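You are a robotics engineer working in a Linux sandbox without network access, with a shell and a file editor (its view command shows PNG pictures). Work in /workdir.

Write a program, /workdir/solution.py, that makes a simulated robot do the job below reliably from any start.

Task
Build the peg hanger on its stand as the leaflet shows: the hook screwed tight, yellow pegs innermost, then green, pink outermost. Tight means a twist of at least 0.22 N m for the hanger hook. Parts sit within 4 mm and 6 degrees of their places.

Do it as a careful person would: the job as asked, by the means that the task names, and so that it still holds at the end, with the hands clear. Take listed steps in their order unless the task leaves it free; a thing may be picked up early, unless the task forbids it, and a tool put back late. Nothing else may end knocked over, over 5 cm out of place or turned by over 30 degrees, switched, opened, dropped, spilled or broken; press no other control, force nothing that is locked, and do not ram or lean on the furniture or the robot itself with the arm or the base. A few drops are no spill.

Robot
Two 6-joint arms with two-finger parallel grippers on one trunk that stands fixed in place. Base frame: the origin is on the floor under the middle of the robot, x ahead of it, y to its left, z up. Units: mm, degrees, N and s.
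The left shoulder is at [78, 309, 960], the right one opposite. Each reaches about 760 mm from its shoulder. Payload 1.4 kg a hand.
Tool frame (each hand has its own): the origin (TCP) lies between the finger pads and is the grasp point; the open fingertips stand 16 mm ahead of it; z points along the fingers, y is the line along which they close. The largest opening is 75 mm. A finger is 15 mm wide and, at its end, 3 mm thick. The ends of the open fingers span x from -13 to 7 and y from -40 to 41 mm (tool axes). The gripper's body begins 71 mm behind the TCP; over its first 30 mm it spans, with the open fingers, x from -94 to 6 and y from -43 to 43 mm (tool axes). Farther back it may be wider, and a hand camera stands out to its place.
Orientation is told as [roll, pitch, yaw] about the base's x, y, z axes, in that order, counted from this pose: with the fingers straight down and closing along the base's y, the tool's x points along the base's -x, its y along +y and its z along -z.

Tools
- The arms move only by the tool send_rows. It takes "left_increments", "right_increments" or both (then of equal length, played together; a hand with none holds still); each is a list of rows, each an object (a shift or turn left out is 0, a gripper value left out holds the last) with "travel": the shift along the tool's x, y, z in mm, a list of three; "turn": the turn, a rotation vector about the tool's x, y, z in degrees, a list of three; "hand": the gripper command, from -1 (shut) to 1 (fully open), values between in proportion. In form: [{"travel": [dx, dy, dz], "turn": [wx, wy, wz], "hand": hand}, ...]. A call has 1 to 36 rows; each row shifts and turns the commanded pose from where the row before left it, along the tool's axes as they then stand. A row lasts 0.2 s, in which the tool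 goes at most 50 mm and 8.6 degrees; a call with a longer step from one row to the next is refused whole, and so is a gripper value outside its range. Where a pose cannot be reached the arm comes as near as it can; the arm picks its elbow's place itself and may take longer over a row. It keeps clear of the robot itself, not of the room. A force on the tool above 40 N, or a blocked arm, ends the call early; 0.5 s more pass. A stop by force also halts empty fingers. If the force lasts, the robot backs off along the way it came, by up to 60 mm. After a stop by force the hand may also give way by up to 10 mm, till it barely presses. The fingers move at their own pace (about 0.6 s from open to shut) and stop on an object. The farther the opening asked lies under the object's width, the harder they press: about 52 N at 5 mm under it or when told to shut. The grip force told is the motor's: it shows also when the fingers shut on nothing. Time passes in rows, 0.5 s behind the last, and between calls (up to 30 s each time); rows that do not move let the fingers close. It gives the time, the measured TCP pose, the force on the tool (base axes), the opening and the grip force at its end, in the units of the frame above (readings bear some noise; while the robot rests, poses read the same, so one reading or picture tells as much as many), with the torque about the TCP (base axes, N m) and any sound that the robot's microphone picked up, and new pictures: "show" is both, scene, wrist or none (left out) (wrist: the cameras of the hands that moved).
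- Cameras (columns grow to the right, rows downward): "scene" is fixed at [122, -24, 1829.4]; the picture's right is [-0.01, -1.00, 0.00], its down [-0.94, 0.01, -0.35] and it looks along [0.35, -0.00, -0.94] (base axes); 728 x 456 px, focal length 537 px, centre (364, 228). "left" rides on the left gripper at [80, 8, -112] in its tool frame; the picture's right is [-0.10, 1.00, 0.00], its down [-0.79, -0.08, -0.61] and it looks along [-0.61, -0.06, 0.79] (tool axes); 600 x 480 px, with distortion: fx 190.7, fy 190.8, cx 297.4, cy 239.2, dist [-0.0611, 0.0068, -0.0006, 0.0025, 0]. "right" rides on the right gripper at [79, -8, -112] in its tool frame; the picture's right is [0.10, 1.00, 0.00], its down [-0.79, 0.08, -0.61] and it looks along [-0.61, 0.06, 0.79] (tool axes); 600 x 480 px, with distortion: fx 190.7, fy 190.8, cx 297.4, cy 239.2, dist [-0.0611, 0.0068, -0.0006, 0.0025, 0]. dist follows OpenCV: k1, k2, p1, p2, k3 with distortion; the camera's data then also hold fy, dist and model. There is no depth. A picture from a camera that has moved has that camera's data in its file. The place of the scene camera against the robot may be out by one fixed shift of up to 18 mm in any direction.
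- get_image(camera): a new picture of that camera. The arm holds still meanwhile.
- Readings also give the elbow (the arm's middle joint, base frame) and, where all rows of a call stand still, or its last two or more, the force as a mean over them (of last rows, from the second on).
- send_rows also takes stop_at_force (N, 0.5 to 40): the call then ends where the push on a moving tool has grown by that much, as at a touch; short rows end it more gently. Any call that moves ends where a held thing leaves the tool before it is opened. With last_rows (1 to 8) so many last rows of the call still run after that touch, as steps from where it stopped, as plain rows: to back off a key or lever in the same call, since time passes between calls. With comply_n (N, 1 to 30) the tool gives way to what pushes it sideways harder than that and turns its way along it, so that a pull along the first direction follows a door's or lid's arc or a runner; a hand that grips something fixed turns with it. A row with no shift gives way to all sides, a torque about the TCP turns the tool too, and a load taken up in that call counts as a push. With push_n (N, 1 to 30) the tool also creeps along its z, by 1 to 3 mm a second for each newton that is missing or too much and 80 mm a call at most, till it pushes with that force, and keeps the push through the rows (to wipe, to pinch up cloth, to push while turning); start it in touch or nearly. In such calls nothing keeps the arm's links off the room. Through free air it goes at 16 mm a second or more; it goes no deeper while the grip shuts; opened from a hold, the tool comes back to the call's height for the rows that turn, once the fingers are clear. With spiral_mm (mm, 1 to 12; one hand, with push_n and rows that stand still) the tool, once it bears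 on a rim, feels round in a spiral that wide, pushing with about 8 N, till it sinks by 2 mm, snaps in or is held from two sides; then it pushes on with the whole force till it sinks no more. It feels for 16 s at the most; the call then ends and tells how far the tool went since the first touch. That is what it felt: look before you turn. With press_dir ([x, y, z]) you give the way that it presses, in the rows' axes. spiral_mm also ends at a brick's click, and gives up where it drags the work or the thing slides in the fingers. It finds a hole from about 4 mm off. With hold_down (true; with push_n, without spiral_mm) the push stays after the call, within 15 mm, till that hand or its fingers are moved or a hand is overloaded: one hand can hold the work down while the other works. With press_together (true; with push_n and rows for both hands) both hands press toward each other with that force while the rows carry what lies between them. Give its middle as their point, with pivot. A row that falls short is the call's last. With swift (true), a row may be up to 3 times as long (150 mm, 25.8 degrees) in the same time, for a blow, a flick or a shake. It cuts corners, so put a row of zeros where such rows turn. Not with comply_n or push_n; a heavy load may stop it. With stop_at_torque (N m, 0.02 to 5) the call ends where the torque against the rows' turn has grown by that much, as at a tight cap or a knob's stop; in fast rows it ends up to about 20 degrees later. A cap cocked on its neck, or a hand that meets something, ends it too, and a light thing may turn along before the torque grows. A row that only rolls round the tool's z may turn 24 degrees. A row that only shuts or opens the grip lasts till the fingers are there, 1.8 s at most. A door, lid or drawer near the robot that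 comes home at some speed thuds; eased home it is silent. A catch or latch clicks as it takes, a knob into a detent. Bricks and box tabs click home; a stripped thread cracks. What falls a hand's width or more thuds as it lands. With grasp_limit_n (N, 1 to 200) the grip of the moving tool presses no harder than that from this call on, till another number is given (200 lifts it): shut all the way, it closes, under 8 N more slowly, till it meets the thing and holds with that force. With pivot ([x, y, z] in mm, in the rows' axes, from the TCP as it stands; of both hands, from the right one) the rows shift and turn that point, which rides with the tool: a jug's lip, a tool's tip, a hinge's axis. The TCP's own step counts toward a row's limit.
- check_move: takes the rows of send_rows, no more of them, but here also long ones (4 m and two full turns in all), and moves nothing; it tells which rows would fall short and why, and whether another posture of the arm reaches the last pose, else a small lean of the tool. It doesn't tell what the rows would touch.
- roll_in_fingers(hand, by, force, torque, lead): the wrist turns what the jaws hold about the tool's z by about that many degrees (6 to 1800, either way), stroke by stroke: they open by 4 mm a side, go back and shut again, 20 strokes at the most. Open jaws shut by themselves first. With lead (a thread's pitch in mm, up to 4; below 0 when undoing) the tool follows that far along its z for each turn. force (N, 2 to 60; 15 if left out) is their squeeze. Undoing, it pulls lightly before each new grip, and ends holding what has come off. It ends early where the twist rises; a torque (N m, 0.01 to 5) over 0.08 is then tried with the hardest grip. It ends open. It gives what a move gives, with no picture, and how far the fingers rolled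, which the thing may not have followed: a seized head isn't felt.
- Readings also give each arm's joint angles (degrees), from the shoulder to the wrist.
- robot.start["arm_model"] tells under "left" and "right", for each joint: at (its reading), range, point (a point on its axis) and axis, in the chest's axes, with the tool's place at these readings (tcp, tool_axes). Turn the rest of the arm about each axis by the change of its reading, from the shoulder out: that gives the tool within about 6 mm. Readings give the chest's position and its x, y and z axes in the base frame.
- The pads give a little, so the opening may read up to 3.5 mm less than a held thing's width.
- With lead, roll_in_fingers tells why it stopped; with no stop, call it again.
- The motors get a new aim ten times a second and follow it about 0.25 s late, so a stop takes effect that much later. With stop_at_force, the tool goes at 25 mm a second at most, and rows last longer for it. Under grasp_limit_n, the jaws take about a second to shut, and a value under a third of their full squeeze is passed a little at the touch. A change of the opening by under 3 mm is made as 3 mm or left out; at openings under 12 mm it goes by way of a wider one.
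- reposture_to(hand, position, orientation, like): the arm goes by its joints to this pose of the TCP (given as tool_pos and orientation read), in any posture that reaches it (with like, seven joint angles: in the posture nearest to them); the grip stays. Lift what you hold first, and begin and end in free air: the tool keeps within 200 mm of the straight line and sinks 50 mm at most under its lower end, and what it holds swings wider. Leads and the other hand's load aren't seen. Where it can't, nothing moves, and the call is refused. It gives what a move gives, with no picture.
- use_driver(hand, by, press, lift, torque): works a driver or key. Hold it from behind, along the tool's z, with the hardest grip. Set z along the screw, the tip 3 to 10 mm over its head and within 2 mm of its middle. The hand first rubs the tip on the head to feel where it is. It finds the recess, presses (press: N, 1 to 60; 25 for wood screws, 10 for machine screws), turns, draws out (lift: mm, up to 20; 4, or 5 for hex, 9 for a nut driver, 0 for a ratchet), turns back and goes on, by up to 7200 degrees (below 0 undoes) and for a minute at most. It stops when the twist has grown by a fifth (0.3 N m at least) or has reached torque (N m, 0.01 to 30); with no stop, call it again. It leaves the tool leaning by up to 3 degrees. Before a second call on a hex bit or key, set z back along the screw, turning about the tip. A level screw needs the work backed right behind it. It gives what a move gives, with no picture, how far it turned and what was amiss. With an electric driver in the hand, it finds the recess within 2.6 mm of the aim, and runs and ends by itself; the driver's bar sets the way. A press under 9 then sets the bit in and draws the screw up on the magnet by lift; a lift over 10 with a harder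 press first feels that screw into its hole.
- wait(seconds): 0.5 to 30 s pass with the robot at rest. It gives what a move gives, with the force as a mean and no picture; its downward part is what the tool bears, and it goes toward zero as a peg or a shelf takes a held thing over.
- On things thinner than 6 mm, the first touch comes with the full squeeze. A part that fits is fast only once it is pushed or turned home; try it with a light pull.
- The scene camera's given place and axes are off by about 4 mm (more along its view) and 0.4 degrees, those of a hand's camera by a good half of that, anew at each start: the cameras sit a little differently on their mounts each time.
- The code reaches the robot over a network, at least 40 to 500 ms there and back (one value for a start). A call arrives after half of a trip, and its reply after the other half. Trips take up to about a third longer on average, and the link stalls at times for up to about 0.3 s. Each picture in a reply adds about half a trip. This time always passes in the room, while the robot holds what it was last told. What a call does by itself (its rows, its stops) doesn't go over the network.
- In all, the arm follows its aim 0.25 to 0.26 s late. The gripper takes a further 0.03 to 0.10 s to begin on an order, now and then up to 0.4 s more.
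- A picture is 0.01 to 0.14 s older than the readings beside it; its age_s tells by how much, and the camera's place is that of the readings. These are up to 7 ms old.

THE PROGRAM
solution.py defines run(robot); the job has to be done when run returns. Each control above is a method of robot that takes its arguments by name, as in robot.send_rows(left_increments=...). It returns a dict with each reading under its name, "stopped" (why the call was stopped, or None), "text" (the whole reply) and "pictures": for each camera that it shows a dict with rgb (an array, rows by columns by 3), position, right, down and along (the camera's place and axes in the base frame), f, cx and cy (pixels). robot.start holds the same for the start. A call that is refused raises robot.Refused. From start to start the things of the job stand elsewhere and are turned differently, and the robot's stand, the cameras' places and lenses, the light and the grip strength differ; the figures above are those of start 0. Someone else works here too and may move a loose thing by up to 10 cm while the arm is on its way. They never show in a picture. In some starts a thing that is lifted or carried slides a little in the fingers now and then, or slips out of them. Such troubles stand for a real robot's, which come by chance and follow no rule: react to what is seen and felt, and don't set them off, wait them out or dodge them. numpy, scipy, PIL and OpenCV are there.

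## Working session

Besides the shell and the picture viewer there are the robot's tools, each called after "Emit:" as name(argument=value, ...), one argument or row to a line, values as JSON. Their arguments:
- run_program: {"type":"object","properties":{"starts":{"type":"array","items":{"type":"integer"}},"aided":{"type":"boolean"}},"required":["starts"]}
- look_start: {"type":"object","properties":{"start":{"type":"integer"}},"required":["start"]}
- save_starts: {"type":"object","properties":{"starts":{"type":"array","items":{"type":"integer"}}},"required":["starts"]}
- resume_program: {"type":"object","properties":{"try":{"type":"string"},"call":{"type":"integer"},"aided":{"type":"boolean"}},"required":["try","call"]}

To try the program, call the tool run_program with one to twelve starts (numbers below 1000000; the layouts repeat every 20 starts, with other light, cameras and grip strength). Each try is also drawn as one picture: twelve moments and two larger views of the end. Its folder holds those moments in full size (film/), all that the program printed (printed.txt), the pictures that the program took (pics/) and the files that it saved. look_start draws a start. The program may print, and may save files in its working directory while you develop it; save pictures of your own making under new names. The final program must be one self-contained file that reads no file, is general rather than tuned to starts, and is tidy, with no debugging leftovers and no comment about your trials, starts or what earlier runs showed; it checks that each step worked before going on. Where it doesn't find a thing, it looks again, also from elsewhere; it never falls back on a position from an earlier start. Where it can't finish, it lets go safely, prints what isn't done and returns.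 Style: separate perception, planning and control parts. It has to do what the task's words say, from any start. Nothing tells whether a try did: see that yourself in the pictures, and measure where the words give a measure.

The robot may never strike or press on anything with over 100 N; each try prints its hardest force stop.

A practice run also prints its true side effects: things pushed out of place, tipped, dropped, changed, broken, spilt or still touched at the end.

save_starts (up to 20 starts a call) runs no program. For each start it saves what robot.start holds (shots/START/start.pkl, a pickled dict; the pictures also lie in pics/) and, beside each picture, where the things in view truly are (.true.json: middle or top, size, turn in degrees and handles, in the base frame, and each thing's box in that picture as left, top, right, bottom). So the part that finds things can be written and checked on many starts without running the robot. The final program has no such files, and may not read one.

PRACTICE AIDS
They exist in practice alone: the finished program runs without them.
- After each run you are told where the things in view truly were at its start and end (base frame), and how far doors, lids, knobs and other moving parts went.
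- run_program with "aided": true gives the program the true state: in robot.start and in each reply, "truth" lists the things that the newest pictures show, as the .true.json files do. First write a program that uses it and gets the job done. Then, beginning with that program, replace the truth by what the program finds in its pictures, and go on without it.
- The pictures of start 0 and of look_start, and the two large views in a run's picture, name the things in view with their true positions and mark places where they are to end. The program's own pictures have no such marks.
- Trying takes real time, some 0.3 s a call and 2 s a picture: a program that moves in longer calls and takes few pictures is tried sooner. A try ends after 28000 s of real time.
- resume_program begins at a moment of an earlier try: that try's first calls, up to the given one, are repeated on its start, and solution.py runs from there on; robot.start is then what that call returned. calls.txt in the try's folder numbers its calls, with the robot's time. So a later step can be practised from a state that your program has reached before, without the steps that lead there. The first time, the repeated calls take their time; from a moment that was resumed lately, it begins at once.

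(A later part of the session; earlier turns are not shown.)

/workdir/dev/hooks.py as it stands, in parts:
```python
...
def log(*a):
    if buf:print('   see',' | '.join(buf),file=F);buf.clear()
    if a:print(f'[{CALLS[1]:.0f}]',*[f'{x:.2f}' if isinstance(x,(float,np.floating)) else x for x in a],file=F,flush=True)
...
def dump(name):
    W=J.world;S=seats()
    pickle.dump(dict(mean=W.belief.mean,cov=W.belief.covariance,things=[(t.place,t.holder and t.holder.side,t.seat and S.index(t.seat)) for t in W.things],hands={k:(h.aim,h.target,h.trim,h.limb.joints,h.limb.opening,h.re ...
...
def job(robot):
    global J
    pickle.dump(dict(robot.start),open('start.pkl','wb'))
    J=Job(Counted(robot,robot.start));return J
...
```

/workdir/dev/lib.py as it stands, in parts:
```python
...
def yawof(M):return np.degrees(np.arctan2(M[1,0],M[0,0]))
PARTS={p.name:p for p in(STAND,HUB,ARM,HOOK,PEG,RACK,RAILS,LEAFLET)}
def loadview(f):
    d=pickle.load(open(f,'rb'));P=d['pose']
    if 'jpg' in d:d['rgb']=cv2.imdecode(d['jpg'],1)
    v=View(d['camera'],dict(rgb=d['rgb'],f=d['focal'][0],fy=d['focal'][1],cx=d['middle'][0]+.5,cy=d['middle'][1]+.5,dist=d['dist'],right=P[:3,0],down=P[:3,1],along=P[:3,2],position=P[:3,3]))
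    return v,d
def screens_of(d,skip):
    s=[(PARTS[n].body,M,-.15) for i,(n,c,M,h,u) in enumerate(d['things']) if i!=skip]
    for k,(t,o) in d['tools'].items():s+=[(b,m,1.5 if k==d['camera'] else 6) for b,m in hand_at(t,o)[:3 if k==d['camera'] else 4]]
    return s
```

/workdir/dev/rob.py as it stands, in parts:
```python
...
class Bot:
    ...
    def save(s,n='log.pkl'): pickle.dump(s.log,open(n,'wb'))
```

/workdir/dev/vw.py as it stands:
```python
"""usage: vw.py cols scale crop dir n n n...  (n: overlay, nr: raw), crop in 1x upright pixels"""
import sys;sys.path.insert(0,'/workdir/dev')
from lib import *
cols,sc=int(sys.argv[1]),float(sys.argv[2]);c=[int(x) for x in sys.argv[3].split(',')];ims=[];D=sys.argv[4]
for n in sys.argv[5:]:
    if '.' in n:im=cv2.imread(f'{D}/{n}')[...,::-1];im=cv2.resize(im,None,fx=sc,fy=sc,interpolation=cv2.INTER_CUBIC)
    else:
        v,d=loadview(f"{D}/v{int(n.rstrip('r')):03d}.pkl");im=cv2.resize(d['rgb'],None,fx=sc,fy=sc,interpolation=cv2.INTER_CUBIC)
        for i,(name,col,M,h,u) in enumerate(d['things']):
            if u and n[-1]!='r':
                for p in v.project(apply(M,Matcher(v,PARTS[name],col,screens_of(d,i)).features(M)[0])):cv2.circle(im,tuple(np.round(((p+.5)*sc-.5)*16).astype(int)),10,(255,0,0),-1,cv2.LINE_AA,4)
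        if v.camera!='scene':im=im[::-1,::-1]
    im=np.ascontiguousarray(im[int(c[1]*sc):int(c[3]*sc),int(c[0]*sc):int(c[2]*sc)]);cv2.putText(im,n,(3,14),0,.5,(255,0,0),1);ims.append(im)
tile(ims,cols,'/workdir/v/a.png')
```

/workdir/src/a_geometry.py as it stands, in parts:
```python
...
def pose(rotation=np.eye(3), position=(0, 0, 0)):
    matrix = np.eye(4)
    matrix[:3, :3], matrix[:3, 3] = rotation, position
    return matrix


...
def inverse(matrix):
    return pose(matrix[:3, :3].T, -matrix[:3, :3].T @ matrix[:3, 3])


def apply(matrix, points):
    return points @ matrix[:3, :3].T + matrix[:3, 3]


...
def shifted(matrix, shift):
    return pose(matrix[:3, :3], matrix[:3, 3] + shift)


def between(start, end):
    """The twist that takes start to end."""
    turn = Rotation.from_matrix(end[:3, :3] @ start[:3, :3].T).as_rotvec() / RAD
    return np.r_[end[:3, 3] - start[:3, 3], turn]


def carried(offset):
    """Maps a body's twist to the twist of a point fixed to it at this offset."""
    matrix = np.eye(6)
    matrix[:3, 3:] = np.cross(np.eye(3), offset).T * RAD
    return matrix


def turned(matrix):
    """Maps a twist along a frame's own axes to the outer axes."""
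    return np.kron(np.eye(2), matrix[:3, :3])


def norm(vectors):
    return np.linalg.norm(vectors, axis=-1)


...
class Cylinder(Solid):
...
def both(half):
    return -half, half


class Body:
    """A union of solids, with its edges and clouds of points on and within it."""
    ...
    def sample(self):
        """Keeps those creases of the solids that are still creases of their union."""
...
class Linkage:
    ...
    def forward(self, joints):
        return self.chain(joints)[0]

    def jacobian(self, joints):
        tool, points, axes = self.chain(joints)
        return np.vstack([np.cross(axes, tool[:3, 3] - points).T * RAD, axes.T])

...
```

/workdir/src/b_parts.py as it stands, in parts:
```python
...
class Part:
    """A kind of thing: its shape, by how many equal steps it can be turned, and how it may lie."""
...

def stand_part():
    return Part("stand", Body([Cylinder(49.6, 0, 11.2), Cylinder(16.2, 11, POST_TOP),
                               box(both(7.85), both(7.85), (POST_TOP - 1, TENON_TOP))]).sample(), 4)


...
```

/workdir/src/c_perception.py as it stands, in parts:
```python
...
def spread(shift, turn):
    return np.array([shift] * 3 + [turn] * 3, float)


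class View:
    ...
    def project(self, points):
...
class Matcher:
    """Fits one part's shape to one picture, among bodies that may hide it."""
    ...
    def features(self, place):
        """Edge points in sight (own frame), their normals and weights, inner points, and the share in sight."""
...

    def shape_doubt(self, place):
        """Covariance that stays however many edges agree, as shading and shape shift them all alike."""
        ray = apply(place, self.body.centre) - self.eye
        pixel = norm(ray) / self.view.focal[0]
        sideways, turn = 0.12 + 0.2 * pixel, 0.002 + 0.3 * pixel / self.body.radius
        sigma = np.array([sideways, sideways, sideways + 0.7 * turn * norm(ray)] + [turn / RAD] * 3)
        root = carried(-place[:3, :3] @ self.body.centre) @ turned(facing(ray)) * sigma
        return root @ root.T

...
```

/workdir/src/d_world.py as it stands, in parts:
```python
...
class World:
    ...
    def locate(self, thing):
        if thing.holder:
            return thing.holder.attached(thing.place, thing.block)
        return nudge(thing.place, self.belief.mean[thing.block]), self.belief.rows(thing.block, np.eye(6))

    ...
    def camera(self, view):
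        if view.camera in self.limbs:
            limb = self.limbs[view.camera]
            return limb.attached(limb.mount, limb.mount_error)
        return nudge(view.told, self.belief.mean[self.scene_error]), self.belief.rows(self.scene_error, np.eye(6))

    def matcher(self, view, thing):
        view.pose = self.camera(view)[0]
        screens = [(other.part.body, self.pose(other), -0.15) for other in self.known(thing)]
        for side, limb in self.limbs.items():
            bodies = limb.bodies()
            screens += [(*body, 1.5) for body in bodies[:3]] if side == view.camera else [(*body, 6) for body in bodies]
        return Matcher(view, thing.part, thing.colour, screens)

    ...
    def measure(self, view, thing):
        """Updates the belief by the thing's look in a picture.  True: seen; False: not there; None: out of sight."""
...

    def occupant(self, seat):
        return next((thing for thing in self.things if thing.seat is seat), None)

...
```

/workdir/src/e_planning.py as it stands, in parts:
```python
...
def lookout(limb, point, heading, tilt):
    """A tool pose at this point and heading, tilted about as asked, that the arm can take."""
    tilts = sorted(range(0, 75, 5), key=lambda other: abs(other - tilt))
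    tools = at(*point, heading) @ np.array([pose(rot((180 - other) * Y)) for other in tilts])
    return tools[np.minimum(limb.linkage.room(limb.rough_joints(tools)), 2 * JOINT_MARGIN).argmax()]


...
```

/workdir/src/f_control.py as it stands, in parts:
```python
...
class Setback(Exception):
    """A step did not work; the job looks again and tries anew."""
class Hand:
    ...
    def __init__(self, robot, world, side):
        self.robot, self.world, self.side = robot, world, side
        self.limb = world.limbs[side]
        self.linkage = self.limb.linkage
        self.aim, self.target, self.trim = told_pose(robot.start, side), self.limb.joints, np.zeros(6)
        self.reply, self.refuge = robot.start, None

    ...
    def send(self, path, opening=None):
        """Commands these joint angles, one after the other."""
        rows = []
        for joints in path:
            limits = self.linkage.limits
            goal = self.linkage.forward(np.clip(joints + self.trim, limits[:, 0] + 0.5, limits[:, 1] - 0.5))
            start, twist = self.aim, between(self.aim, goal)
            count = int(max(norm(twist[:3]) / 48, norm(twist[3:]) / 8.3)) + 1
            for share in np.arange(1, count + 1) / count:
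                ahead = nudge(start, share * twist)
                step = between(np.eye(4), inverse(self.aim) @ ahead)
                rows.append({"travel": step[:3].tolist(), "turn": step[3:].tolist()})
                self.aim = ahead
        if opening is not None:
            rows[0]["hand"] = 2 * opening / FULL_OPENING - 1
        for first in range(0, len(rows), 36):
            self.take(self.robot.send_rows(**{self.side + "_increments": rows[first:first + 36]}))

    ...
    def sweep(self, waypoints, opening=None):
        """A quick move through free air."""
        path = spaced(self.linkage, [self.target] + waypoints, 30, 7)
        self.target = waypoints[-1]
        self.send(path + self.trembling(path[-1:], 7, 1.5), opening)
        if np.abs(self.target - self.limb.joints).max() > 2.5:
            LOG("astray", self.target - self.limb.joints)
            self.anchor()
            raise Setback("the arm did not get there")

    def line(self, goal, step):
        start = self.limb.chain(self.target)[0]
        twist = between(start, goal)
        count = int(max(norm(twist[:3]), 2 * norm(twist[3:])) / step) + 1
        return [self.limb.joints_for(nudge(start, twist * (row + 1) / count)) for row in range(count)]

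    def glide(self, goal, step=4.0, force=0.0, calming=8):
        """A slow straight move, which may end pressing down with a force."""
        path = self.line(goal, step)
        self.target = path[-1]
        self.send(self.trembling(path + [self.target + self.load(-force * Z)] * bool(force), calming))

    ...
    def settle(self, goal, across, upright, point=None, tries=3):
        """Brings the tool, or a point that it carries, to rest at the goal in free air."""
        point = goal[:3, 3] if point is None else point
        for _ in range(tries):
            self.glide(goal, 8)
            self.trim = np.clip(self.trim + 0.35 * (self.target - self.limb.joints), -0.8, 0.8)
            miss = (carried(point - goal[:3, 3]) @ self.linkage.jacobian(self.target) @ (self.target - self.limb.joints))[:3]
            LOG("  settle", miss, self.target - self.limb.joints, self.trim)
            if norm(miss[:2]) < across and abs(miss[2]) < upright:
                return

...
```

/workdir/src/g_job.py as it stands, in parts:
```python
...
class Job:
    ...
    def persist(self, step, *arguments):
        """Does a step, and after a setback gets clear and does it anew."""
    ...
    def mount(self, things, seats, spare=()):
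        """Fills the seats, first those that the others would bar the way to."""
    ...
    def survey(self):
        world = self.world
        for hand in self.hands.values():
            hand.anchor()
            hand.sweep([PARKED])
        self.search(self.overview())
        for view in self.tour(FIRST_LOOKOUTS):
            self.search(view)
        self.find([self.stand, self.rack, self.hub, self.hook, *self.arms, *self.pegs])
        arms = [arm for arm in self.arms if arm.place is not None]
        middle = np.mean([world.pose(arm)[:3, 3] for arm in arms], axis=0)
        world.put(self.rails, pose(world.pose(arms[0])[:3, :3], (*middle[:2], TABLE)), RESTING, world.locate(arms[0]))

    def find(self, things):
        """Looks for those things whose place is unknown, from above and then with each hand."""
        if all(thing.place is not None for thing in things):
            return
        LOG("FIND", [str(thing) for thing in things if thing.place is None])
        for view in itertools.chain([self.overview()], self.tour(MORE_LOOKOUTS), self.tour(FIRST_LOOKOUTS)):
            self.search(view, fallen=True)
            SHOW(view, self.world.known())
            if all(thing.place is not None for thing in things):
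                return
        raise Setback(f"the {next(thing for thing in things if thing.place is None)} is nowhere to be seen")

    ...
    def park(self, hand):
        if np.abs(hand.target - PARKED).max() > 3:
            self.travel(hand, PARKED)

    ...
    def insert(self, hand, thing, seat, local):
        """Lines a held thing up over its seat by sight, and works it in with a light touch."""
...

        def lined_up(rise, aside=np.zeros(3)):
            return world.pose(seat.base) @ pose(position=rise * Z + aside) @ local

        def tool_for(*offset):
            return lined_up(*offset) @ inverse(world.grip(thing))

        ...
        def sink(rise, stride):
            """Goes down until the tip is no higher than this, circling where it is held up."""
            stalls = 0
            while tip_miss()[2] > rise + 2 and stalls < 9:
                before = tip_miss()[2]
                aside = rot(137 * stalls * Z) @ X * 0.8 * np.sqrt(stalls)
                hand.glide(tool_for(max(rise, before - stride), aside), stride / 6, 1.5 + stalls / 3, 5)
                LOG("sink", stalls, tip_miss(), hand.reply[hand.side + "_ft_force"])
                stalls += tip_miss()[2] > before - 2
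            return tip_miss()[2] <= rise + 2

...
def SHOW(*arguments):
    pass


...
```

```bash
cd /workdir; python - <<'EOF'
import re
def sub(f,a,b,n=1):
    s=open(f).read();assert s.count(a)>=1,(f,a);open(f,'w').write(s.replace(a,b) if n==0 else s.replace(a,b,n))
open('dev/ed.py','w').write('''def sub(f,a,b):
    f='/workdir/src/'+[x for x in __import__('os').listdir('/workdir/src') if x.startswith(f)][0]
    s=open(f).read();assert s.count(a)==1,(f,a,s.count(a));open(f,'w').write(s.replace(a,b))
def between_(f,a,b,new):
    f='/workdir/src/'+[x for x in __import__('os').listdir('/workdir/src') if x.startswith(f)][0]
    s=open(f).read();assert s.count(a)==1,(f,a,s.count(a));i=s.index(a);j=s.index(b,i+1) if b else len(s);open(f,'w').write(s[:i]+new+s[j:])
''')
EOF
cd dev; python - <<'EOF'
from ed import *
sub('b_','''    return Part("stand", Body([Cylinder(49.6, 0, 11.2), Cylinder(16.2, 11, POST_TOP),
                               box(both(7.85), both(7.85), (POST_TOP - 1, TENON_TOP))]).sample(), 4)
''','''    return Part("stand", Body([Cylinder(49.6, 0, 11.2), Cylinder(16.2, 11, POST_TOP), *TENON.body.solids]).sample(), 4)
''')
sub('b_','''def stand_part():''','''TENON = Part("tenon", Body([box(both(7.85), both(7.85), (POST_TOP - 0.5, TENON_TOP))], 1.5).sample(), 4)


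def stand_part():''')
sub('c_','''    def shape_doubt(self, place):''','''    def contrast(self, place):
        """How sharply the picture changes across the part's edges if it has this pose."""
        points, normals, weights, _, _ = self.features(place)
        pixels = self.view.project(apply(place, points))
        sides = cv2.remap(self.view.smooth, np.float32([pixels + 0.7 * normals, pixels - 0.7 * normals]), None, cv2.INTER_LINEAR)
        return np.average(np.sqrt(norm(sides[0] - sides[1])), weights=weights)

    def shape_doubt(self, place):''')
sub('d_','''    def occupant(self, seat):''','''    def square_up(self, view, stand):
        """Finds how the stand's tenon is turned, which only a close picture tells."""
        (place, jacobian), matcher = self.locate(stand), Matcher(view, TENON, stand.colour, [])
        view.pose, jacobian[5] = self.camera(view)[0], 0
        place = max((place @ at(yaw=yaw) for yaw in range(-45, 45, 2)), key=matcher.contrast)
        self.put(stand, place, (0, 0, 0, 0, 0, 4), (place, jacobian))

    def occupant(self, seat):''')
sub('f_','''self.limb.joints, np.zeros(6)
''','''self.limb.joints, np.zeros(3)
''')
sub('f_','''            goal = self.linkage.forward(np.clip(joints + self.trim, limits[:, 0] + 0.5, limits[:, 1] - 0.5))
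''','''            goal = shifted(self.linkage.forward(np.clip(joints, limits[:, 0] + 1, limits[:, 1] - 1)), self.trim)
''')
sub('f_','''            raise Setback("the arm did not get there")
''','''            raise Setback("the arm did not get there")
        self.correct("sweep")

    def correct(self, tag=""):
        """At rest in free air: gives the twist that is missing to the target, and allows for it from now on."""
        miss = between(self.linkage.forward(self.limb.joints), self.linkage.forward(self.target))
        LOG("  miss", tag, self.side, miss, self.trim)
        self.trim = np.clip(self.trim + 0.5 * miss[:3], -8, 8)
        return miss
''')
sub('f_','''            self.trim = np.clip(self.trim + 0.35 * (self.target - self.limb.joints), -0.8, 0.8)
            miss = (carried(point - goal[:3, 3]) @ self.linkage.jacobian(self.target) @ (self.target - self.limb.joints))[:3]
            LOG("  settle", miss, self.target - self.limb.joints, self.trim)
''','''            miss = carried(point - goal[:3, 3]) @ self.correct("settle")
''')
sub('g_','''        arms = [arm for arm in self.arms if arm.place is not None]
''','''        self.study_stand(self.hands["left"])
        arms = [arm for arm in self.arms if arm.place is not None]
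''')
sub('g_','''    def find(self, things):''','''    def study_stand(self, hand):
        for index, heading in enumerate((-20, -55)):
            self.go(hand, lookout(hand.limb, self.world.pose(self.stand)[:3, 3] + (TENON_TOP + 35) * Z, heading, 35), FULL_OPENING)
            view = hand.view()
            if not self.world.measure(view, self.stand):
                raise Setback("the stand is not where it seemed")
            if not index:
                self.world.square_up(view, self.stand)
            SHOW(view, [self.stand])
            LOG("STAND", self.world.pose(self.stand)[:3, 3], yawof(self.world.pose(self.stand)))

    def find(self, things):''')
sub('g_','''        def lined_up(rise, aside=np.zeros(3)):
            return world.pose(seat.base) @ pose(position=rise * Z + aside) @ local
''','''        def lined_up(rise, aside=np.zeros(3), yaw=0):
            return world.pose(seat.base) @ pose(position=rise * Z + aside) @ local @ shifted(at(yaw=yaw), seat.tip) @ at(*-seat.tip)
''')
sub('g_','''                hand.glide(tool_for(max(rise, before - stride), aside), stride / 6, 1.5 + stalls / 3, 5)
''','''                yaw = (0, 0, 2.5, -2.5)[stalls % 4] * (1 + stalls // 4)
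                hand.glide(tool_for(max(rise, before - stride), aside, yaw), stride / 6, 1.5 + stalls / 3, 5)
''')
EOF
cd ..; cat > solution.py <<'EOF'
import sys;sys.path.insert(0,'/workdir/dev')
import hooks
from hooks import *
def run(robot):
    J=job(robot)
    try:
        J.persist(J.survey);dump('survey')
        J.mount([J.hub],[J.tenon]);dump('hub')
        J.mount(J.arms,J.sockets);dump('arms')
        for H in J.hands.values():J.park(H)
        dump('parked')
    except Exception:log(traceback.format_exc())
EOF
python -c "import solution"
```

```text
(no output)
```

Emit:
run_program(
  starts=[20,25,26],
)

```text
start 20: the program ran to its end; ended at 159 s after 76 calls; force stops 0; side effects: sock arm2 is still touched; picture: runs/016_start20/film.png
truly, at the start (base frame, mm): hanger hub middle [551.0, 158.0, 765.0], turned -94.0 degrees; hanger arm middle [414.0, 295.0, 761.0], turned -74.0 degrees; hanger arm middle [462.0, 308.0, 761.0], turned -74.0 degrees; hanger arm middle [510.0, 322.0, 761.0], turned -74.0 degrees; hanger arm middle [558.0, 336.0, 761.0], turned -74.0 degrees; hanging peg middle [510.0, -369.0, 797.0], turned -90.0 degrees; hanging peg middle [460.0, -231.0, 797.0], turned -90.0 degrees; hanging peg middle [460.0, -369.0, 797.0], turned -90.0 degrees; hanging peg middle [560.0, -369.0, 797.0], turned -90.0 degrees; hanging peg middle [460.0, -323.0, 797.0], turned -90.0 degrees; hanging peg middle [510.0, -277.0, 797.0], turned -90.0 degrees; hanging peg middle [560.0, -231.0, 797.0], turned -90.0 degrees; hanging peg middle [510.0, -231.0, 797.0], turned -90.0 degrees; hanging peg middle [560.0, -277.0, 797.0], turned -90.0 degrees; hanging peg middle [560.0, -323.0, 797.0], turned -90.0 degrees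; hanging peg middle [460.0, -277.0, 797.0], turned -90.0 degrees
truly, at the end (base frame, mm): hanger hub middle [535.0, 0.0, 850.0], turned -134.0 degrees; hanger arm middle [414.0, 295.0, 761.0], turned -74.0 degrees; hanger arm middle [462.0, 308.0, 761.0], turned -74.0 degrees; hanger arm middle [597.0, -60.0, 878.0], turned -44.0 degrees; hanger arm middle [558.0, 336.0, 761.0], turned -74.0 degrees; hanging peg middle [510.0, -369.0, 797.0], turned -90.0 degrees; hanging peg middle [460.0, -231.0, 797.0], turned -90.0 degrees; hanging peg middle [460.0, -369.0, 797.0], turned -90.0 degrees; hanging peg middle [560.0, -369.0, 797.0], turned -90.0 degrees; hanging peg middle [460.0, -323.0, 797.0], turned -90.0 degrees; hanging peg middle [510.0, -277.0, 797.0], turned -90.0 degrees; hanging peg middle [560.0, -231.0, 797.0], turned -90.0 degrees; hanging peg middle [510.0, -231.0, 797.0], turned -90.0 degrees; hanging peg middle [560.0, -277.0, 797.0], turned -90.0 degrees; hanging peg middle [560.0, -323.0, 797.0], turned -90.0 degrees; hanging peg middle [460.0, -277.0, 797.0], turned -90.0 degrees
Setback: the blue arm is not in the fingers as it should be
Setback: the blue arm is not in the fingers as it should be
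Setback: the blue arm is not in the fingers as it should be
Setback: the blue arm is not in the fingers as it should be
Setback: the arm did not get there
Setback: the blue arm is not in the fingers as it should be

start 25: the program ran to its end; ended at 253 s after 98 calls; force stops 0; side effects: sock arm2 is still touched; picture: runs/016_start25/film.png
truly, at the start (base frame, mm): hanger hub middle [651.0, 237.0, 765.0], turned -115.0 degrees; hanger arm middle [398.0, 186.0, 761.0], turned -54.0 degrees; hanger arm middle [438.0, 216.0, 761.0], turned -54.0 degrees; hanger arm middle [479.0, 245.0, 761.0], turned -54.0 degrees; hanger arm middle [519.0, 275.0, 761.0], turned -54.0 degrees; hanging peg middle [510.0, -369.0, 797.0], turned -90.0 degrees; hanging peg middle [460.0, -231.0, 797.0], turned -90.0 degrees; hanging peg middle [460.0, -369.0, 797.0], turned -90.0 degrees; hanging peg middle [560.0, -369.0, 797.0], turned -90.0 degrees; hanging peg middle [460.0, -323.0, 797.0], turned -90.0 degrees; hanging peg middle [510.0, -277.0, 797.0], turned -90.0 degrees; hanging peg middle [560.0, -231.0, 797.0], turned -90.0 degrees; hanging peg middle [510.0, -231.0, 797.0], turned -90.0 degrees; hanging peg middle [560.0, -277.0, 797.0], turned -90.0 degrees; hanging peg middle [560.0, -323.0, 797.0], turned -90.0 degrees; hanging peg middle [460.0, -277.0, 797.0], turned -90.0 degrees
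truly, at the end (base frame, mm): hanger hub middle [536.0, -1.0, 852.0], turned -135.0 degrees; hanger arm middle [399.0, 184.0, 761.0], turned -56.0 degrees; hanger arm middle [441.0, 212.0, 761.0], turned -56.0 degrees; hanger arm middle [460.0, 269.0, 804.0], turned -54.0 degrees; hanger arm middle [598.0, -63.0, 841.0], turned -45.0 degrees; hanging peg middle [510.0, -369.0, 797.0], turned -90.0 degrees; hanging peg middle [460.0, -231.0, 797.0], turned -90.0 degrees; hanging peg middle [460.0, -369.0, 797.0], turned -90.0 degrees; hanging peg middle [560.0, -369.0, 797.0], turned -90.0 degrees; hanging peg middle [460.0, -323.0, 797.0], turned -90.0 degrees; hanging peg middle [510.0, -277.0, 797.0], turned -90.0 degrees; hanging peg middle [560.0, -231.0, 797.0], turned -90.0 degrees; hanging peg middle [510.0, -231.0, 797.0], turned -90.0 degrees; hanging peg middle [560.0, -277.0, 797.0], turned -90.0 degrees; hanging peg middle [560.0, -323.0, 797.0], turned -90.0 degrees; hanging peg middle [460.0, -277.0, 797.0], turned -90.0 degrees
Setback: no way to bring the blue arm to its place
Setback: no way to bring the blue arm to its place
Setback: no way to bring the blue arm to its place
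Setback: no way to bring the blue arm to its place
Setback: no way to bring the blue arm to its place
Setback: no way to bring the blue arm to its place

start 26: the program ran to its end; ended at 242 s after 118 calls; force stops 0; side effects: sock arm2 is still touched; picture: runs/016_start26/film.png
truly, at the start (base frame, mm): hanger hub middle [682.0, 204.0, 765.0], turned -54.0 degrees; hanger arm middle [413.0, 324.0, 761.0], turned -80.0 degrees; hanger arm middle [462.0, 332.0, 761.0], turned -80.0 degrees; hanger arm middle [511.0, 341.0, 761.0], turned -80.0 degrees; hanger arm middle [561.0, 349.0, 761.0], turned -80.0 degrees; hanging peg middle [510.0, -369.0, 797.0], turned -90.0 degrees; hanging peg middle [460.0, -231.0, 797.0], turned -90.0 degrees; hanging peg middle [460.0, -369.0, 797.0], turned -90.0 degrees; hanging peg middle [560.0, -369.0, 797.0], turned -90.0 degrees; hanging peg middle [460.0, -323.0, 797.0], turned -90.0 degrees; hanging peg middle [510.0, -277.0, 797.0], turned -90.0 degrees; hanging peg middle [560.0, -231.0, 797.0], turned -90.0 degrees; hanging peg middle [510.0, -231.0, 797.0], turned -90.0 degrees; hanging peg middle [560.0, -277.0, 797.0], turned -90.0 degrees; hanging peg middle [560.0, -323.0, 797.0], turned -90.0 degrees; hanging peg middle [460.0, -277.0, 797.0], turned -90.0 degrees
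truly, at the end (base frame, mm): hanger hub middle [535.0, 0.0, 850.0], turned -135.0 degrees; hanger arm middle [413.0, 324.0, 761.0], turned -80.0 degrees; hanger arm middle [462.0, 332.0, 761.0], turned -80.0 degrees; hanger arm middle [595.0, -63.0, 869.0], turned -46.0 degrees; hanger arm middle [561.0, 349.0, 761.0], turned -80.0 degrees; hanging peg middle [510.0, -369.0, 797.0], turned -90.0 degrees; hanging peg middle [460.0, -231.0, 797.0], turned -90.0 degrees; hanging peg middle [460.0, -369.0, 797.0], turned -90.0 degrees; hanging peg middle [560.0, -369.0, 797.0], turned -90.0 degrees; hanging peg middle [460.0, -323.0, 797.0], turned -90.0 degrees; hanging peg middle [510.0, -277.0, 797.0], turned -90.0 degrees; hanging peg middle [560.0, -231.0, 797.0], turned -90.0 degrees; hanging peg middle [510.0, -231.0, 797.0], turned -90.0 degrees; hanging peg middle [560.0, -277.0, 797.0], turned -90.0 degrees; hanging peg middle [560.0, -323.0, 797.0], turned -90.0 degrees; hanging peg middle [460.0, -277.0, 797.0], turned -90.0 degrees
Setback: the blue arm is not in the fingers as it should be
Setback: the blue arm is not in the fingers as it should be
Setback: the blue arm is not in the fingers as it should be
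Setback: the blue arm is not in the fingers as it should be
Setback: the blue arm is not in the fingers as it should be
Setback: the blue arm is not in the fingers as it should be
```

```bash
cd /workdir; sed -n '/DUMP survey/,$p' runs/016_start20/log.txt | cut -c1-220 | head -70; grep STAND runs/016*/log.txt
```

```text
[60] DUMP survey call 22 real 33 cpu 8
[60] PLAN white hub left -1.30 52 [547.18 157.03 740.03] [530.85  -0.63 825.34] True [ 0.28 -0.31 -0.91]
[66]   miss sweep left [-2.24  0.25 -2.97  0.12  0.18 -0.14] [ 0.62 -0.41  2.03]
   see #9 | stand 0.81/1.0 1.1 X2 | hook 0.90/0.2 0.6 X0 | hub 0.70/1.0 1.0 X1
[66] pick [  8.48   0.41 -51.59   0.1    0.19  -0.04] [-0.22  0.2   0.05  0.08  0.06 -0.03]
[70]   miss settle left [ 0.06 -0.14 -0.7   0.07 -0.08 -0.2 ] [-0.5  -0.29  0.55]
   see #10 | stand 0.77/1.0 0.3 X1 | hook - | hub 0.68/1.0 0.4 X4
[70] pick [ 0.1  -0.01 -0.55 -0.03  0.09 -0.19] [-0.06  0.13  0.05  0.06  0.24 -0.03]
[72] shut 51.70 52
   see #11 | stand 0.77/1.0 0.3 X0 | hub 0.76/0.8 0.9 X1
[75] grip [-0.43 -0.9   0.57  0.16 -0.78  0.38]
[80]   miss sweep left [ 1.43 -0.49  4.44 -0.35 -0.44 -0.  ] [-0.48 -0.35  0.2 ]
   see #12 | stand 0.83/0.8 0.5 X2 | hub 0.79/0.8 0.2 X1
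[83]   miss settle left [ 1.09 -0.23  2.25 -0.16 -0.69 -0.07] [ 0.24 -0.6   2.42]
[86]   miss settle left [ 0.69  0.17  0.15 -0.42 -0.45 -0.05] [ 0.78 -0.71  3.54]
   see #13 | stand 0.81/0.8 1.1 X1 | hub 0.77/0.8 0.1 X0
[86] hover [-1.56  0.73 16.29] [0.6  0.42 0.27]
[89]   miss settle left [-0.1  -0.4   0.68 -0.2  -0.53 -0.12] [ 1.12 -0.63  3.62]
   see #14 | stand 0.82/0.8 0.9 X1 | hub 0.79/0.8 0.2 X0
[89] hover [-0.87 -0.29 16.02] [0.32 0.48 0.08]
[92] sink 0 [-0.39  0.03  1.94] [1.9, 0.0, -0.1]
   see #15 | stand 0.81/0.6 1.1 X7 | hub 0.75/1.0 4.2 X7
[99] PLACED white hub [-1.29  0.47  0.92 -1.06  0.26  1.86] [-1.29  0.47  0.92] 1.21
[99] DUMP hub call 41 real 68 cpu 9
[99] PLAN blue arm left -2.90 29.80 [507.59 321.44 776.01] [592.4  -61.91 863.83] True [ 0.45 -0.47 -0.76]
[106]   miss sweep left [-0.21  1.35 -2.2   0.08 -0.16  0.01] [ 1.08 -0.83  3.96]
   see #16 | stand 0.79/0.6 1.9 X3 | arm 0.79/0.8 2.3 X6 | arm 0.83/0.7 1.5 X2 | arm 0.82/1.0 0.4 X1
[106] pick [  3.3   -7.42 -30.62   0.14   0.14   0.1 ] [ 0.09  0.16  0.06  0.    0.08 -0.07]
[110]   miss settle left [-0.89  0.58 -1.91  0.07 -0.09 -0.18] [ 0.97 -0.15  2.86]
[112]   miss settle left [-0.99  0.28 -1.31  0.16 -0.06 -0.08] [0.53 0.14 1.9 ]
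[115]   miss settle left [ 0.41  0.38 -0.81  0.18 -0.13 -0.22] [0.03 0.28 1.25]
   see #17 | stand 0.81/0.5 0.7 X1 | arm 0.69/0.6 0.3 X3 | arm 0.84/0.5 0.9 X3 | arm 0.73/1.0 0.3 X1
[115] pick [ 0.88  0.09 -0.49  0.03  0.12 -0.2 ] [ 0.21  0.16  0.05 -0.04  0.13 -0.11]
[117] shut 28.80 29.80
   see #18 | stand - | arm 0.80/0.9 1.3 X1
[120] grip [ 0.88 -1.37  0.33  0.19 -0.13  0.3 ]
[128]   miss sweep left [ 0.56 -1.33  2.21 -0.24 -0.44 -0.08] [0.23 0.47 0.85]
   see #19 | stand - | hub 0.73/0.9 1.8 X2 | arm 0.43/0.9 1.7 X31
[128] SETBACK the blue arm is not in the fingers as it should be
[132] PLAN blue arm left -2.56 29.80 [591.77 -60.58 895.82] [593.21 -62.61 862.84] True [ 0.45 -0.46 -0.76]
[134]   miss sweep left [ 0.4   0.15 -3.2  -0.1  -0.14  0.04] [ 0.51 -0.19  1.95]
   see #20 | stand - | hub 0.73/0.8 0.7 X1 | arm 0.46/0.9 5.6 X281
[134] SETBACK the blue arm is not in the fingers as it should be
[138] PLAN blue arm left -2.56 29.80 [592.11 -60.13 888.49] [593.37 -62.59 862.8 ] True [ 0.46 -0.46 -0.76]
[141]   miss sweep left [ 1.48 -0.9   4.91 -0.36 -0.62  0.14] [ 0.71 -0.12  0.35]
   see #21 | stand - | hub 0.78/1.0 0.5 X1 | arm 0.43/0.9 1.6 X32
[141] SETBACK the blue arm is not in the fingers as it should be
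[144] PLAN blue arm left -2.55 29.80 [593.82 -61.95 896.62] [593.36 -62.61 862.78] True [ 0.46 -0.46 -0.76]
[147]   miss sweep left [-0.61 -0.25  0.67 -0.21 -0.09 -0.01] [ 1.45 -0.57  2.81]
   see #22 | stand - | hub 0.74/0.9 0.4 X0 | arm 0.42/0.9 1.7 X29
[147] SETBACK the blue arm is not in the fingers as it should be
[151] PLAN blue arm left -2.55 29.80 [594.02 -62.22 898.61] [593.39 -62.62 862.83] True [ 0.46 -0.46 -0.76]
[153] astray [ 0.02 -1.18  2.78 -2.27 -0.    0.01]
[154] SETBACK the arm did not get there
[156] PLAN blue arm left -2.55 29.80 [592.86 -61.02 897.24] [593.39 -62.62 862.83] True [ 0.46 -0.46 -0.76]
[159]   miss sweep left [ 1.02 -0.22  1.12 -0.29 -0.61 -0.05] [ 1.15 -0.69  3.14]
   see #23 | stand - | hub 0.72/0.9 0.4 X0 | arm 0.55/0.9 2.2 X80
[159] SETBACK the blue arm is not in the fingers as it should be
[159] Traceback (most recent call last):
  File "solution.py", line 9, in run
    J.mount(J.arms,J.sockets);dump('arms')
    ~~~~~~~^^^^^^^^^^^^^^^^^^
  File "/workdir/src/g_job.py", line 72, in mount
    self.persist(self.fill, seat, free, [*order[index + 1:], *spare] if spare else [])
    ~~~~~~~~~~~~^^^^^^^^^^^^^^^^^^^^^^^^^^^^^^^^^^^^^^^^^^^^^^^^^^^^^^^^^^^^^^^^^^^^^^
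  File "/workdir/src/g_job.py", line 62, in persist
    raise GiveUp
lib.GiveUp

runs/016_start20/log.txt:[56] STAND [530.52  -0.89 739.84] 44.83
runs/016_start20/log.txt:[60] STAND [530.38  -0.6  739.85] 42.23
runs/016_start25/log.txt:[63] STAND [528.4    1.16 739.93] 44.28
runs/016_start25/log.txt:[68] STAND [528.2    0.88 739.91] 43.97
runs/016_start26/log.txt:[54] STAND [532.43   2.71 740.07] 44.25
runs/016_start26/log.txt:[58] STAND [532.63   2.15 740.07] 43.04
```

```bash
cd /workdir; python dev/vw.py 3 2 150,120,450,400 runs/016_start20 18r 19r 23r 18 19 23
```

```text
(no output)
```

View /workdir/v/a.png

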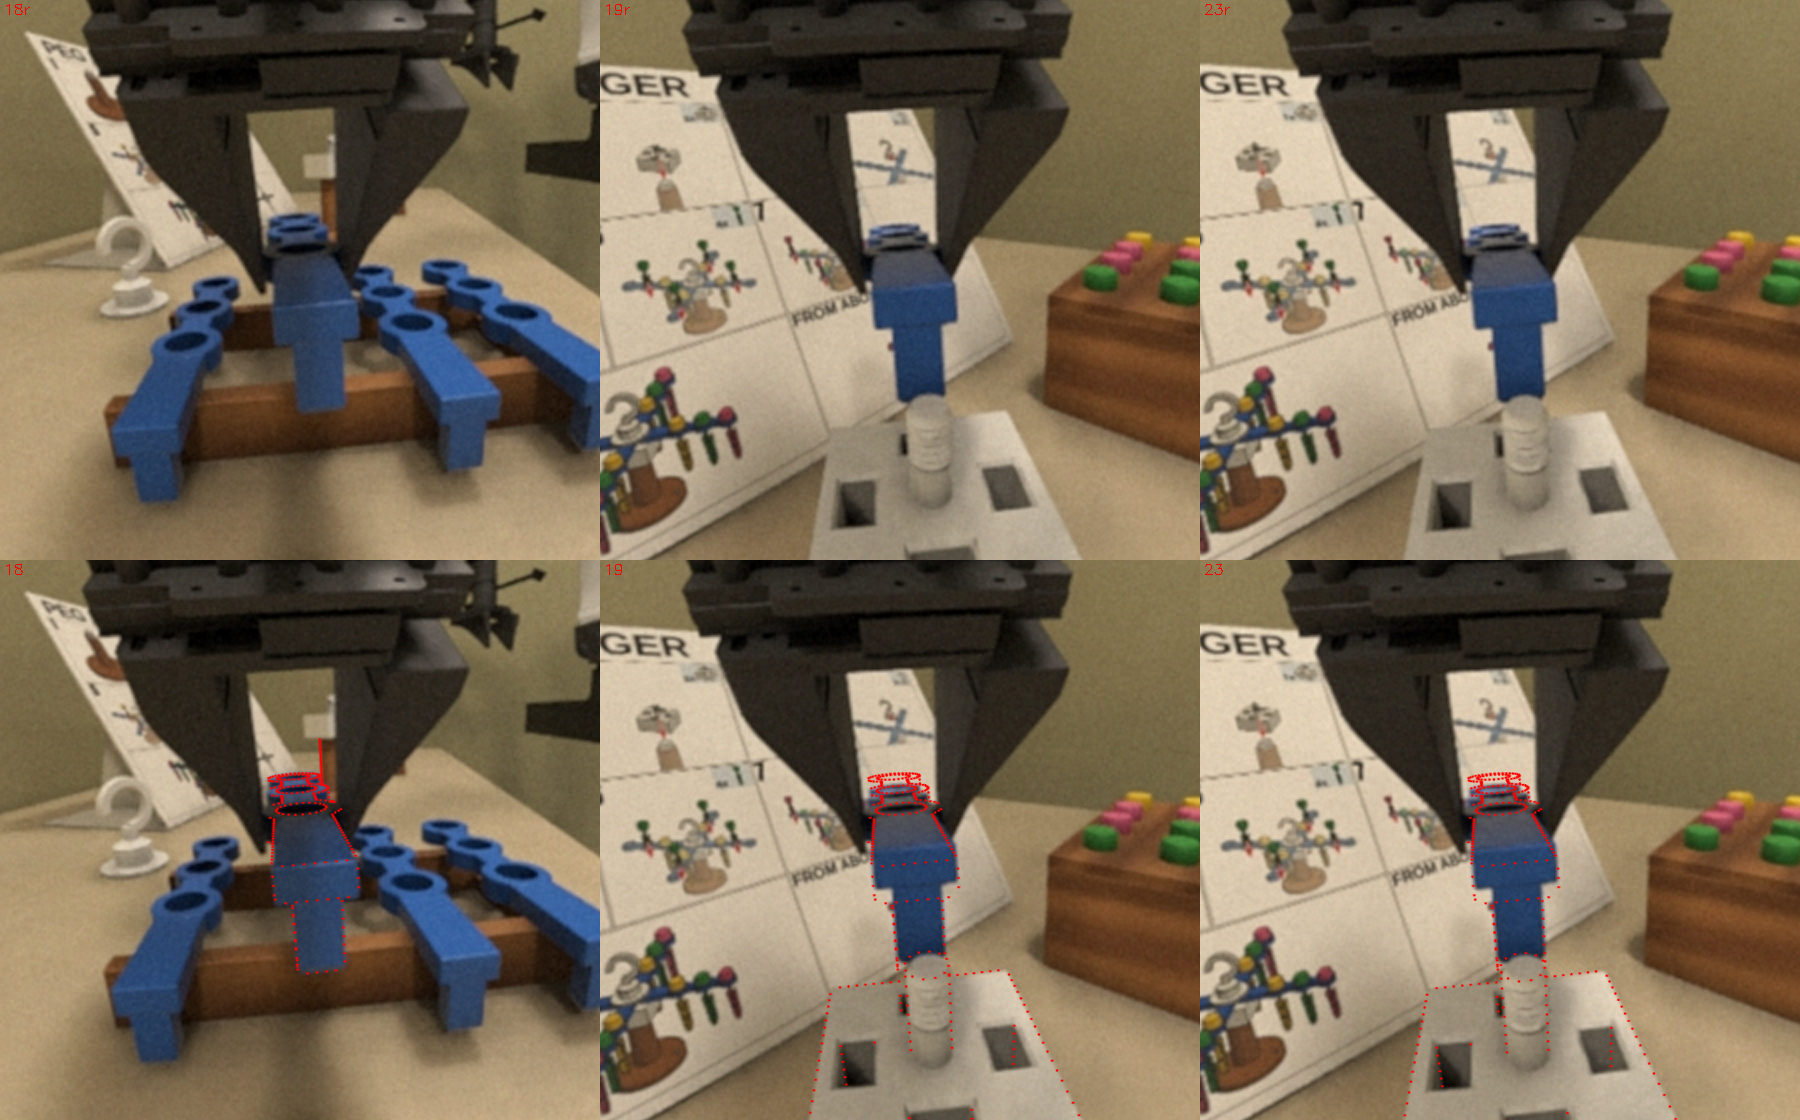

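```bash
cd /workdir; grep -E "PLAN|SETB|see|grip|PLACED|LAID" runs/016_start26/log.txt | sed -n '/PLAN blue/,$p' | cut -c1-200 | head -24; echo;  grep -E "PLAN|SETB|see|grip|PLACED|LAID|sink|hover" runs/016_start25/log.txt | sed -n '/PLAN blue/,$p' | cut -c1-200 | head -30
cat > dev/t15.py <<'EOF'
import sys;sys.path.insert(0,'/workdir/dev')
from lib import *
D=sys.argv[1]
for n in map(int,sys.argv[2:]):
    v,d=loadview(f'runs/{D}/v{n:03d}.pkl')
    i=[i for i,t in enumerate(d['things']) if t[3]][0];name,col,M,h,u=d['things'][i]
    T=d['tools'][d['camera']][0]
    m=Matcher(v,PARTS[name],col,screens_of(d,i))
    for sig in (spread(3.5,8),np.array([3,.5,3,1.5,10,1.5])):
      R=carried(M[:3,3]-T[:3,3])@turned(T)*sig
      for k in range(3):
        f=m.fit(M,R@R.T);e=between(np.eye(4),inverse(T)@f.pose@inverse(M)@T)
        print(n,round(f.quality,2),e)
EOF
python dev/t15.py 016_start20 19 23
```

```text
[116] PLAN blue arm left -3.42 29.80 [510.07 341.87 775.96] [596.88 -60.34 862.37] True [ 0.45 -0.45 -0.77]
   see #17 | stand 0.78/0.7 1.6 X2 | arm 0.81/0.8 2.1 X3 | arm 0.86/0.8 2.1 X3 | arm 0.85/1.0 0.7 X1
   see #18 | stand 0.65/0.8 1.5 X1 | arm 0.77/0.6 1.6 X3 | arm 0.85/0.5 1.3 X4 | arm 0.77/1.0 1.2 X3
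   see #19 | stand 0.65/0.2 1.5 X2 | arm 0.82/0.9 0.8 X0
[135] grip [ 1.83 -0.16 -0.64  0.07 -0.34  0.01]
   see #20 | stand - | hub 0.79/0.8 1.0 X4 | arm 0.83/0.9 0.6 X0
   see #21 | stand - | hub 0.75/0.8 0.6 X2 | arm 0.60/0.9 2.0 X191
   see #22 | stand - | hub 0.81/0.9 0.4 X2 | arm 0.56/0.9 0.3 X1
   see #23 | stand - | hub 0.75/0.9 0.5 X3 | arm 0.50/0.9 0.2 X1
[166] SETBACK the blue arm is not in the fingers as it should be
[170] PLAN blue arm left -2.66 29.80 [599.16 -62.04 902.98] [597.37 -60.27 862.87] True [ 0.5  -0.51 -0.7 ]
   see #24 | stand - | hub 0.76/0.8 1.4 X10 | arm 0.61/0.9 0.5 X8
   see #25 | stand - | hub 0.76/0.8 1.3 X9 | arm 0.57/0.9 0.4 X4
   see #26 | stand - | hub 0.79/0.9 0.6 X4 | arm 0.48/0.9 0.3 X4
[183] SETBACK the blue arm is not in the fingers as it should be
[187] PLAN blue arm left -2.68 29.80 [597.74 -60.34 896.02] [596.88 -60.8  862.94] True [ 0.5  -0.52 -0.69]
   see #27 | stand - | hub 0.81/0.8 1.3 X1 | arm 0.64/0.9 0.2 X3
   see #28 | stand - | hub 0.81/0.9 0.5 X1 | arm 0.49/0.9 0.3 X3
[196] SETBACK the blue arm is not in the fingers as it should be
[199] PLAN blue arm left -2.68 29.80 [599.17 -60.83 896.65] [596.86 -60.81 862.86] True [ 0.5  -0.52 -0.69]
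   see #29 | stand - | hub 0.76/0.8 0.8 X2 | arm 0.62/0.9 0.3 X4
   see #30 | stand - | hub 0.76/0.8 0.4 X2 | arm 0.59/0.9 0.2 X3
   see #31 | stand - | hub 0.80/0.8 0.6 X1 | arm 0.49/0.9 0.2 X3
[213] SETBACK the blue arm is not in the fingers as it should be

[139] PLAN blue arm left -2.90 29.80 [513.16 276.76 775.86] [590.27 -62.23 862.74] True [ 0.45 -0.47 -0.76]
   see #17 | stand 0.80/0.3 2.4 X5 | arm 0.87/0.8 3.4 X6 | arm 0.88/1.0 1.9 X4 | arm 0.86/1.0 1.8 X5
   see #18 | stand - | arm 0.84/0.5 1.6 X3 | arm 0.84/1.0 1.4 X5 | arm 0.82/1.0 1.5 X10
   see #19 | stand 0.82/0.5 0.7 X1 | arm 0.80/0.9 1.1 X1
[160] grip [ 0.52 -2.53  1.56 -0.83  0.04 -0.6 ]
   see #20 | stand - | hub 0.80/0.9 1.2 X2 | arm 0.82/0.8 0.5 X0
   see #21 | stand - | hub 0.77/0.9 0.4 X0 | arm 0.84/0.8 0.3 X2
[178] hover [-1.51 -0.44 24.98] [-0.07  0.43 -0.23]
   see #22 | stand - | hub 0.80/0.9 0.7 X1 | arm 0.84/0.8 0.2 X2
[185] hover [-0.53 -0.68 22.88] [ 0.15  0.55 -0.15]
[189] sink 0 [-1.28 -0.35 12.51] [-3.2, 1.6, -0.7]
[193] sink 0 [-0.11 -1.08 -0.05] [-1.7, 0.8, 0.9]
   see #23 | stand - | hub 0.76/0.9 1.0 X8 | arm 0.79/0.9 3.6 X5
[200] PLACED blue arm [ 0.03  0.18 -1.46  2.    1.47  0.05] [-0.61  0.93  1.66] 6.13
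[200] PLAN blue arm left -5.46 19.70 [472.36 247.75 776.18] [ 440.   -120.    759.48] False [ 0.53  0.   -0.85]
   see #24 | stand 0.82/0.3 0.4 X0 | arm 0.85/0.6 1.1 X2 | arm 0.84/1.0 0.9 X1 | arm 0.83/1.0 1.7 X4
   see #25 | stand - | arm 0.75/0.4 3.0 X16 | arm 0.79/0.9 1.5 X12 | arm 0.53/1.0 7.8 X565
   see #26 | stand 0.63/0.2 1.0 X1 | arm 0.75/0.4 2.0 X14 | arm 0.83/0.9 0.6 X7 | arm 0.34/1.0 1.4 X35
   see #27 | stand - | arm 0.78/0.4 1.1 X6 | arm 0.82/0.9 0.8 X7 | arm 0.30/1.0 1.0 X25
   see #28 | stand 0.89/0.3 0.5 X1 | arm 0.65/0.6 5.4 X32
[237] grip [  3.39  -6.12 -13.04  -2.96  -9.09   1.2 ]
[237] SETBACK no way to bring the blue arm to its place
[241] SETBACK no way to bring the blue arm to its place
[244] SETBACK no way to bring the blue arm to its place
[247] SETBACK no way to bring the blue arm to its place
[250] SETBACK no way to bring the blue arm to its place
[253] SETBACK no way to bring the blue arm to its place
19 0.44 [ 0.12  0.68  3.26 -0.5   5.69 -0.8 ]
19 0.4 [ 0.32  1.14  3.18 -0.86  6.87 -1.2 ]
19 0.42 [ 0.27 -0.36  2.97  0.18  5.69  0.18]
19 0.41 [ 0.14  0.61  3.47 -0.4   5.82 -0.79]
19 0.44 [ 0.26 -0.16  2.99  0.1   5.7  -0.04]
19 0.43 [ 0.13  0.33  3.42 -0.28  5.81 -0.48]
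23 0.37 [ 0.93 -0.92  4.21  0.42  6.94  0.77]
23 0.52 [-1.43 -0.02  1.32 -0.07  4.   -0.13]
23 0.6 [10.89  2.32  8.32  4.58 19.2  -5.58]
23 0.53 [-0.87 -0.05  1.11  0.01  3.59 -0.11]
23 0.51 [-1.44 -0.05  1.3  -0.05  4.   -0.09]
23 0.53 [-0.86 -0.05  1.11  0.03  3.59 -0.12]
```

```bash
cd /workdir; python dev/vw.py 4 1.5 150,120,450,400 runs/016_start26 20r 21r 23r 31r 20 21 23 31; cp v/a.png v/b.png;python dev/vw.py 4 1.5 150,120,450,400 runs/016_start25 23r 24r 25r 28r 23 24 25 28; python -c "
from PIL import Image
a,b=Image.open('v/b.png'),Image.open('v/a.png');c=Image.new('RGB',(a.width,a.height*2));c.paste(a,(0,0));c.paste(b,(0,a.height));c.save('v/a.png')"; sed -n '/PLACED blue/,$p' runs/016_start25/log.txt | cut -c1-200 | head -30
```

```text
[200] PLACED blue arm [ 0.03  0.18 -1.46  2.    1.47  0.05] [-0.61  0.93  1.66] 6.13
[200] PLAN blue arm left -5.46 19.70 [472.36 247.75 776.18] [ 440.   -120.    759.48] False [ 0.53  0.   -0.85]
[208]   miss sweep left [ 2.    0.96  0.53 -0.03 -0.43  0.15] [ 1.17 -0.17  1.83]
   see #24 | stand 0.82/0.3 0.4 X0 | arm 0.85/0.6 1.1 X2 | arm 0.84/1.0 0.9 X1 | arm 0.83/1.0 1.7 X4
[208] pick [  8.27  -7.54 -27.55   0.17  -0.33   0.28] [ 0.01  0.07  0.1   0.04  0.04 -0.02]
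[212]   miss settle left [-1.05 -0.53 -3.41  0.17  0.1  -0.04] [2.17 0.31 2.09]
[215]   miss settle left [-2.65 -0.43 -2.51  0.07  0.47 -0.07] [1.65 0.04 0.39]
[218]   miss settle left [0.05 0.37 0.49 0.05 0.11 0.09] [ 0.32 -0.17 -0.87]
   see #25 | stand - | arm 0.75/0.4 3.0 X16 | arm 0.79/0.9 1.5 X12 | arm 0.53/1.0 7.8 X565
[218] pick [ 2.39 -0.98  1.46  0.2  -0.42 -0.21] [-0.09  0.01  0.14  0.05  0.04  0.01]
[221]   miss settle left [ 1.8   0.88  0.88  0.28 -0.22  0.04] [ 0.35  0.02 -0.62]
[224]   miss settle left [ 1.3   0.18  0.98  0.21 -0.09  0.01] [ 1.25  0.46 -0.18]
   see #26 | stand 0.63/0.2 1.0 X1 | arm 0.75/0.4 2.0 X14 | arm 0.83/0.9 0.6 X7 | arm 0.34/1.0 1.4 X35
[224] pick [ 2.79 -0.8   1.59  0.53 -0.43 -0.16] [-0.22 -0.05  0.15  0.04  0.02  0.04]
[228]   miss settle left [ 0.82 -1.35  0.5  -0.02 -0.11  0.1 ] [1.9  0.55 0.31]
   see #27 | stand - | arm 0.78/0.4 1.1 X6 | arm 0.82/0.9 0.8 X7 | arm 0.30/1.0 1.0 X25
[228] pick [ 2.01 -1.89  1.06  0.19 -0.36 -0.08] [-0.26 -0.04  0.17  0.05  0.02  0.05]
[232]   miss settle left [ 0.27  1.29 -0.5   0.21 -0.11  0.05] [ 2.31 -0.13  0.56]
[234] shut 18.90 19.70
   see #28 | stand 0.89/0.3 0.5 X1 | arm 0.65/0.6 5.4 X32
[237] grip [  3.39  -6.12 -13.04  -2.96  -9.09   1.2 ]
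[237] SETBACK no way to bring the blue arm to its place
[241] SETBACK no way to bring the blue arm to its place
[244] SETBACK no way to bring the blue arm to its place
[247] SETBACK no way to bring the blue arm to its place
[250] SETBACK no way to bring the blue arm to its place
[253] SETBACK no way to bring the blue arm to its place
[253] Traceback (most recent call last):
  File "solution.py", line 9, in run
    J.mount(J.arms,J.sockets);dump('arms')
```

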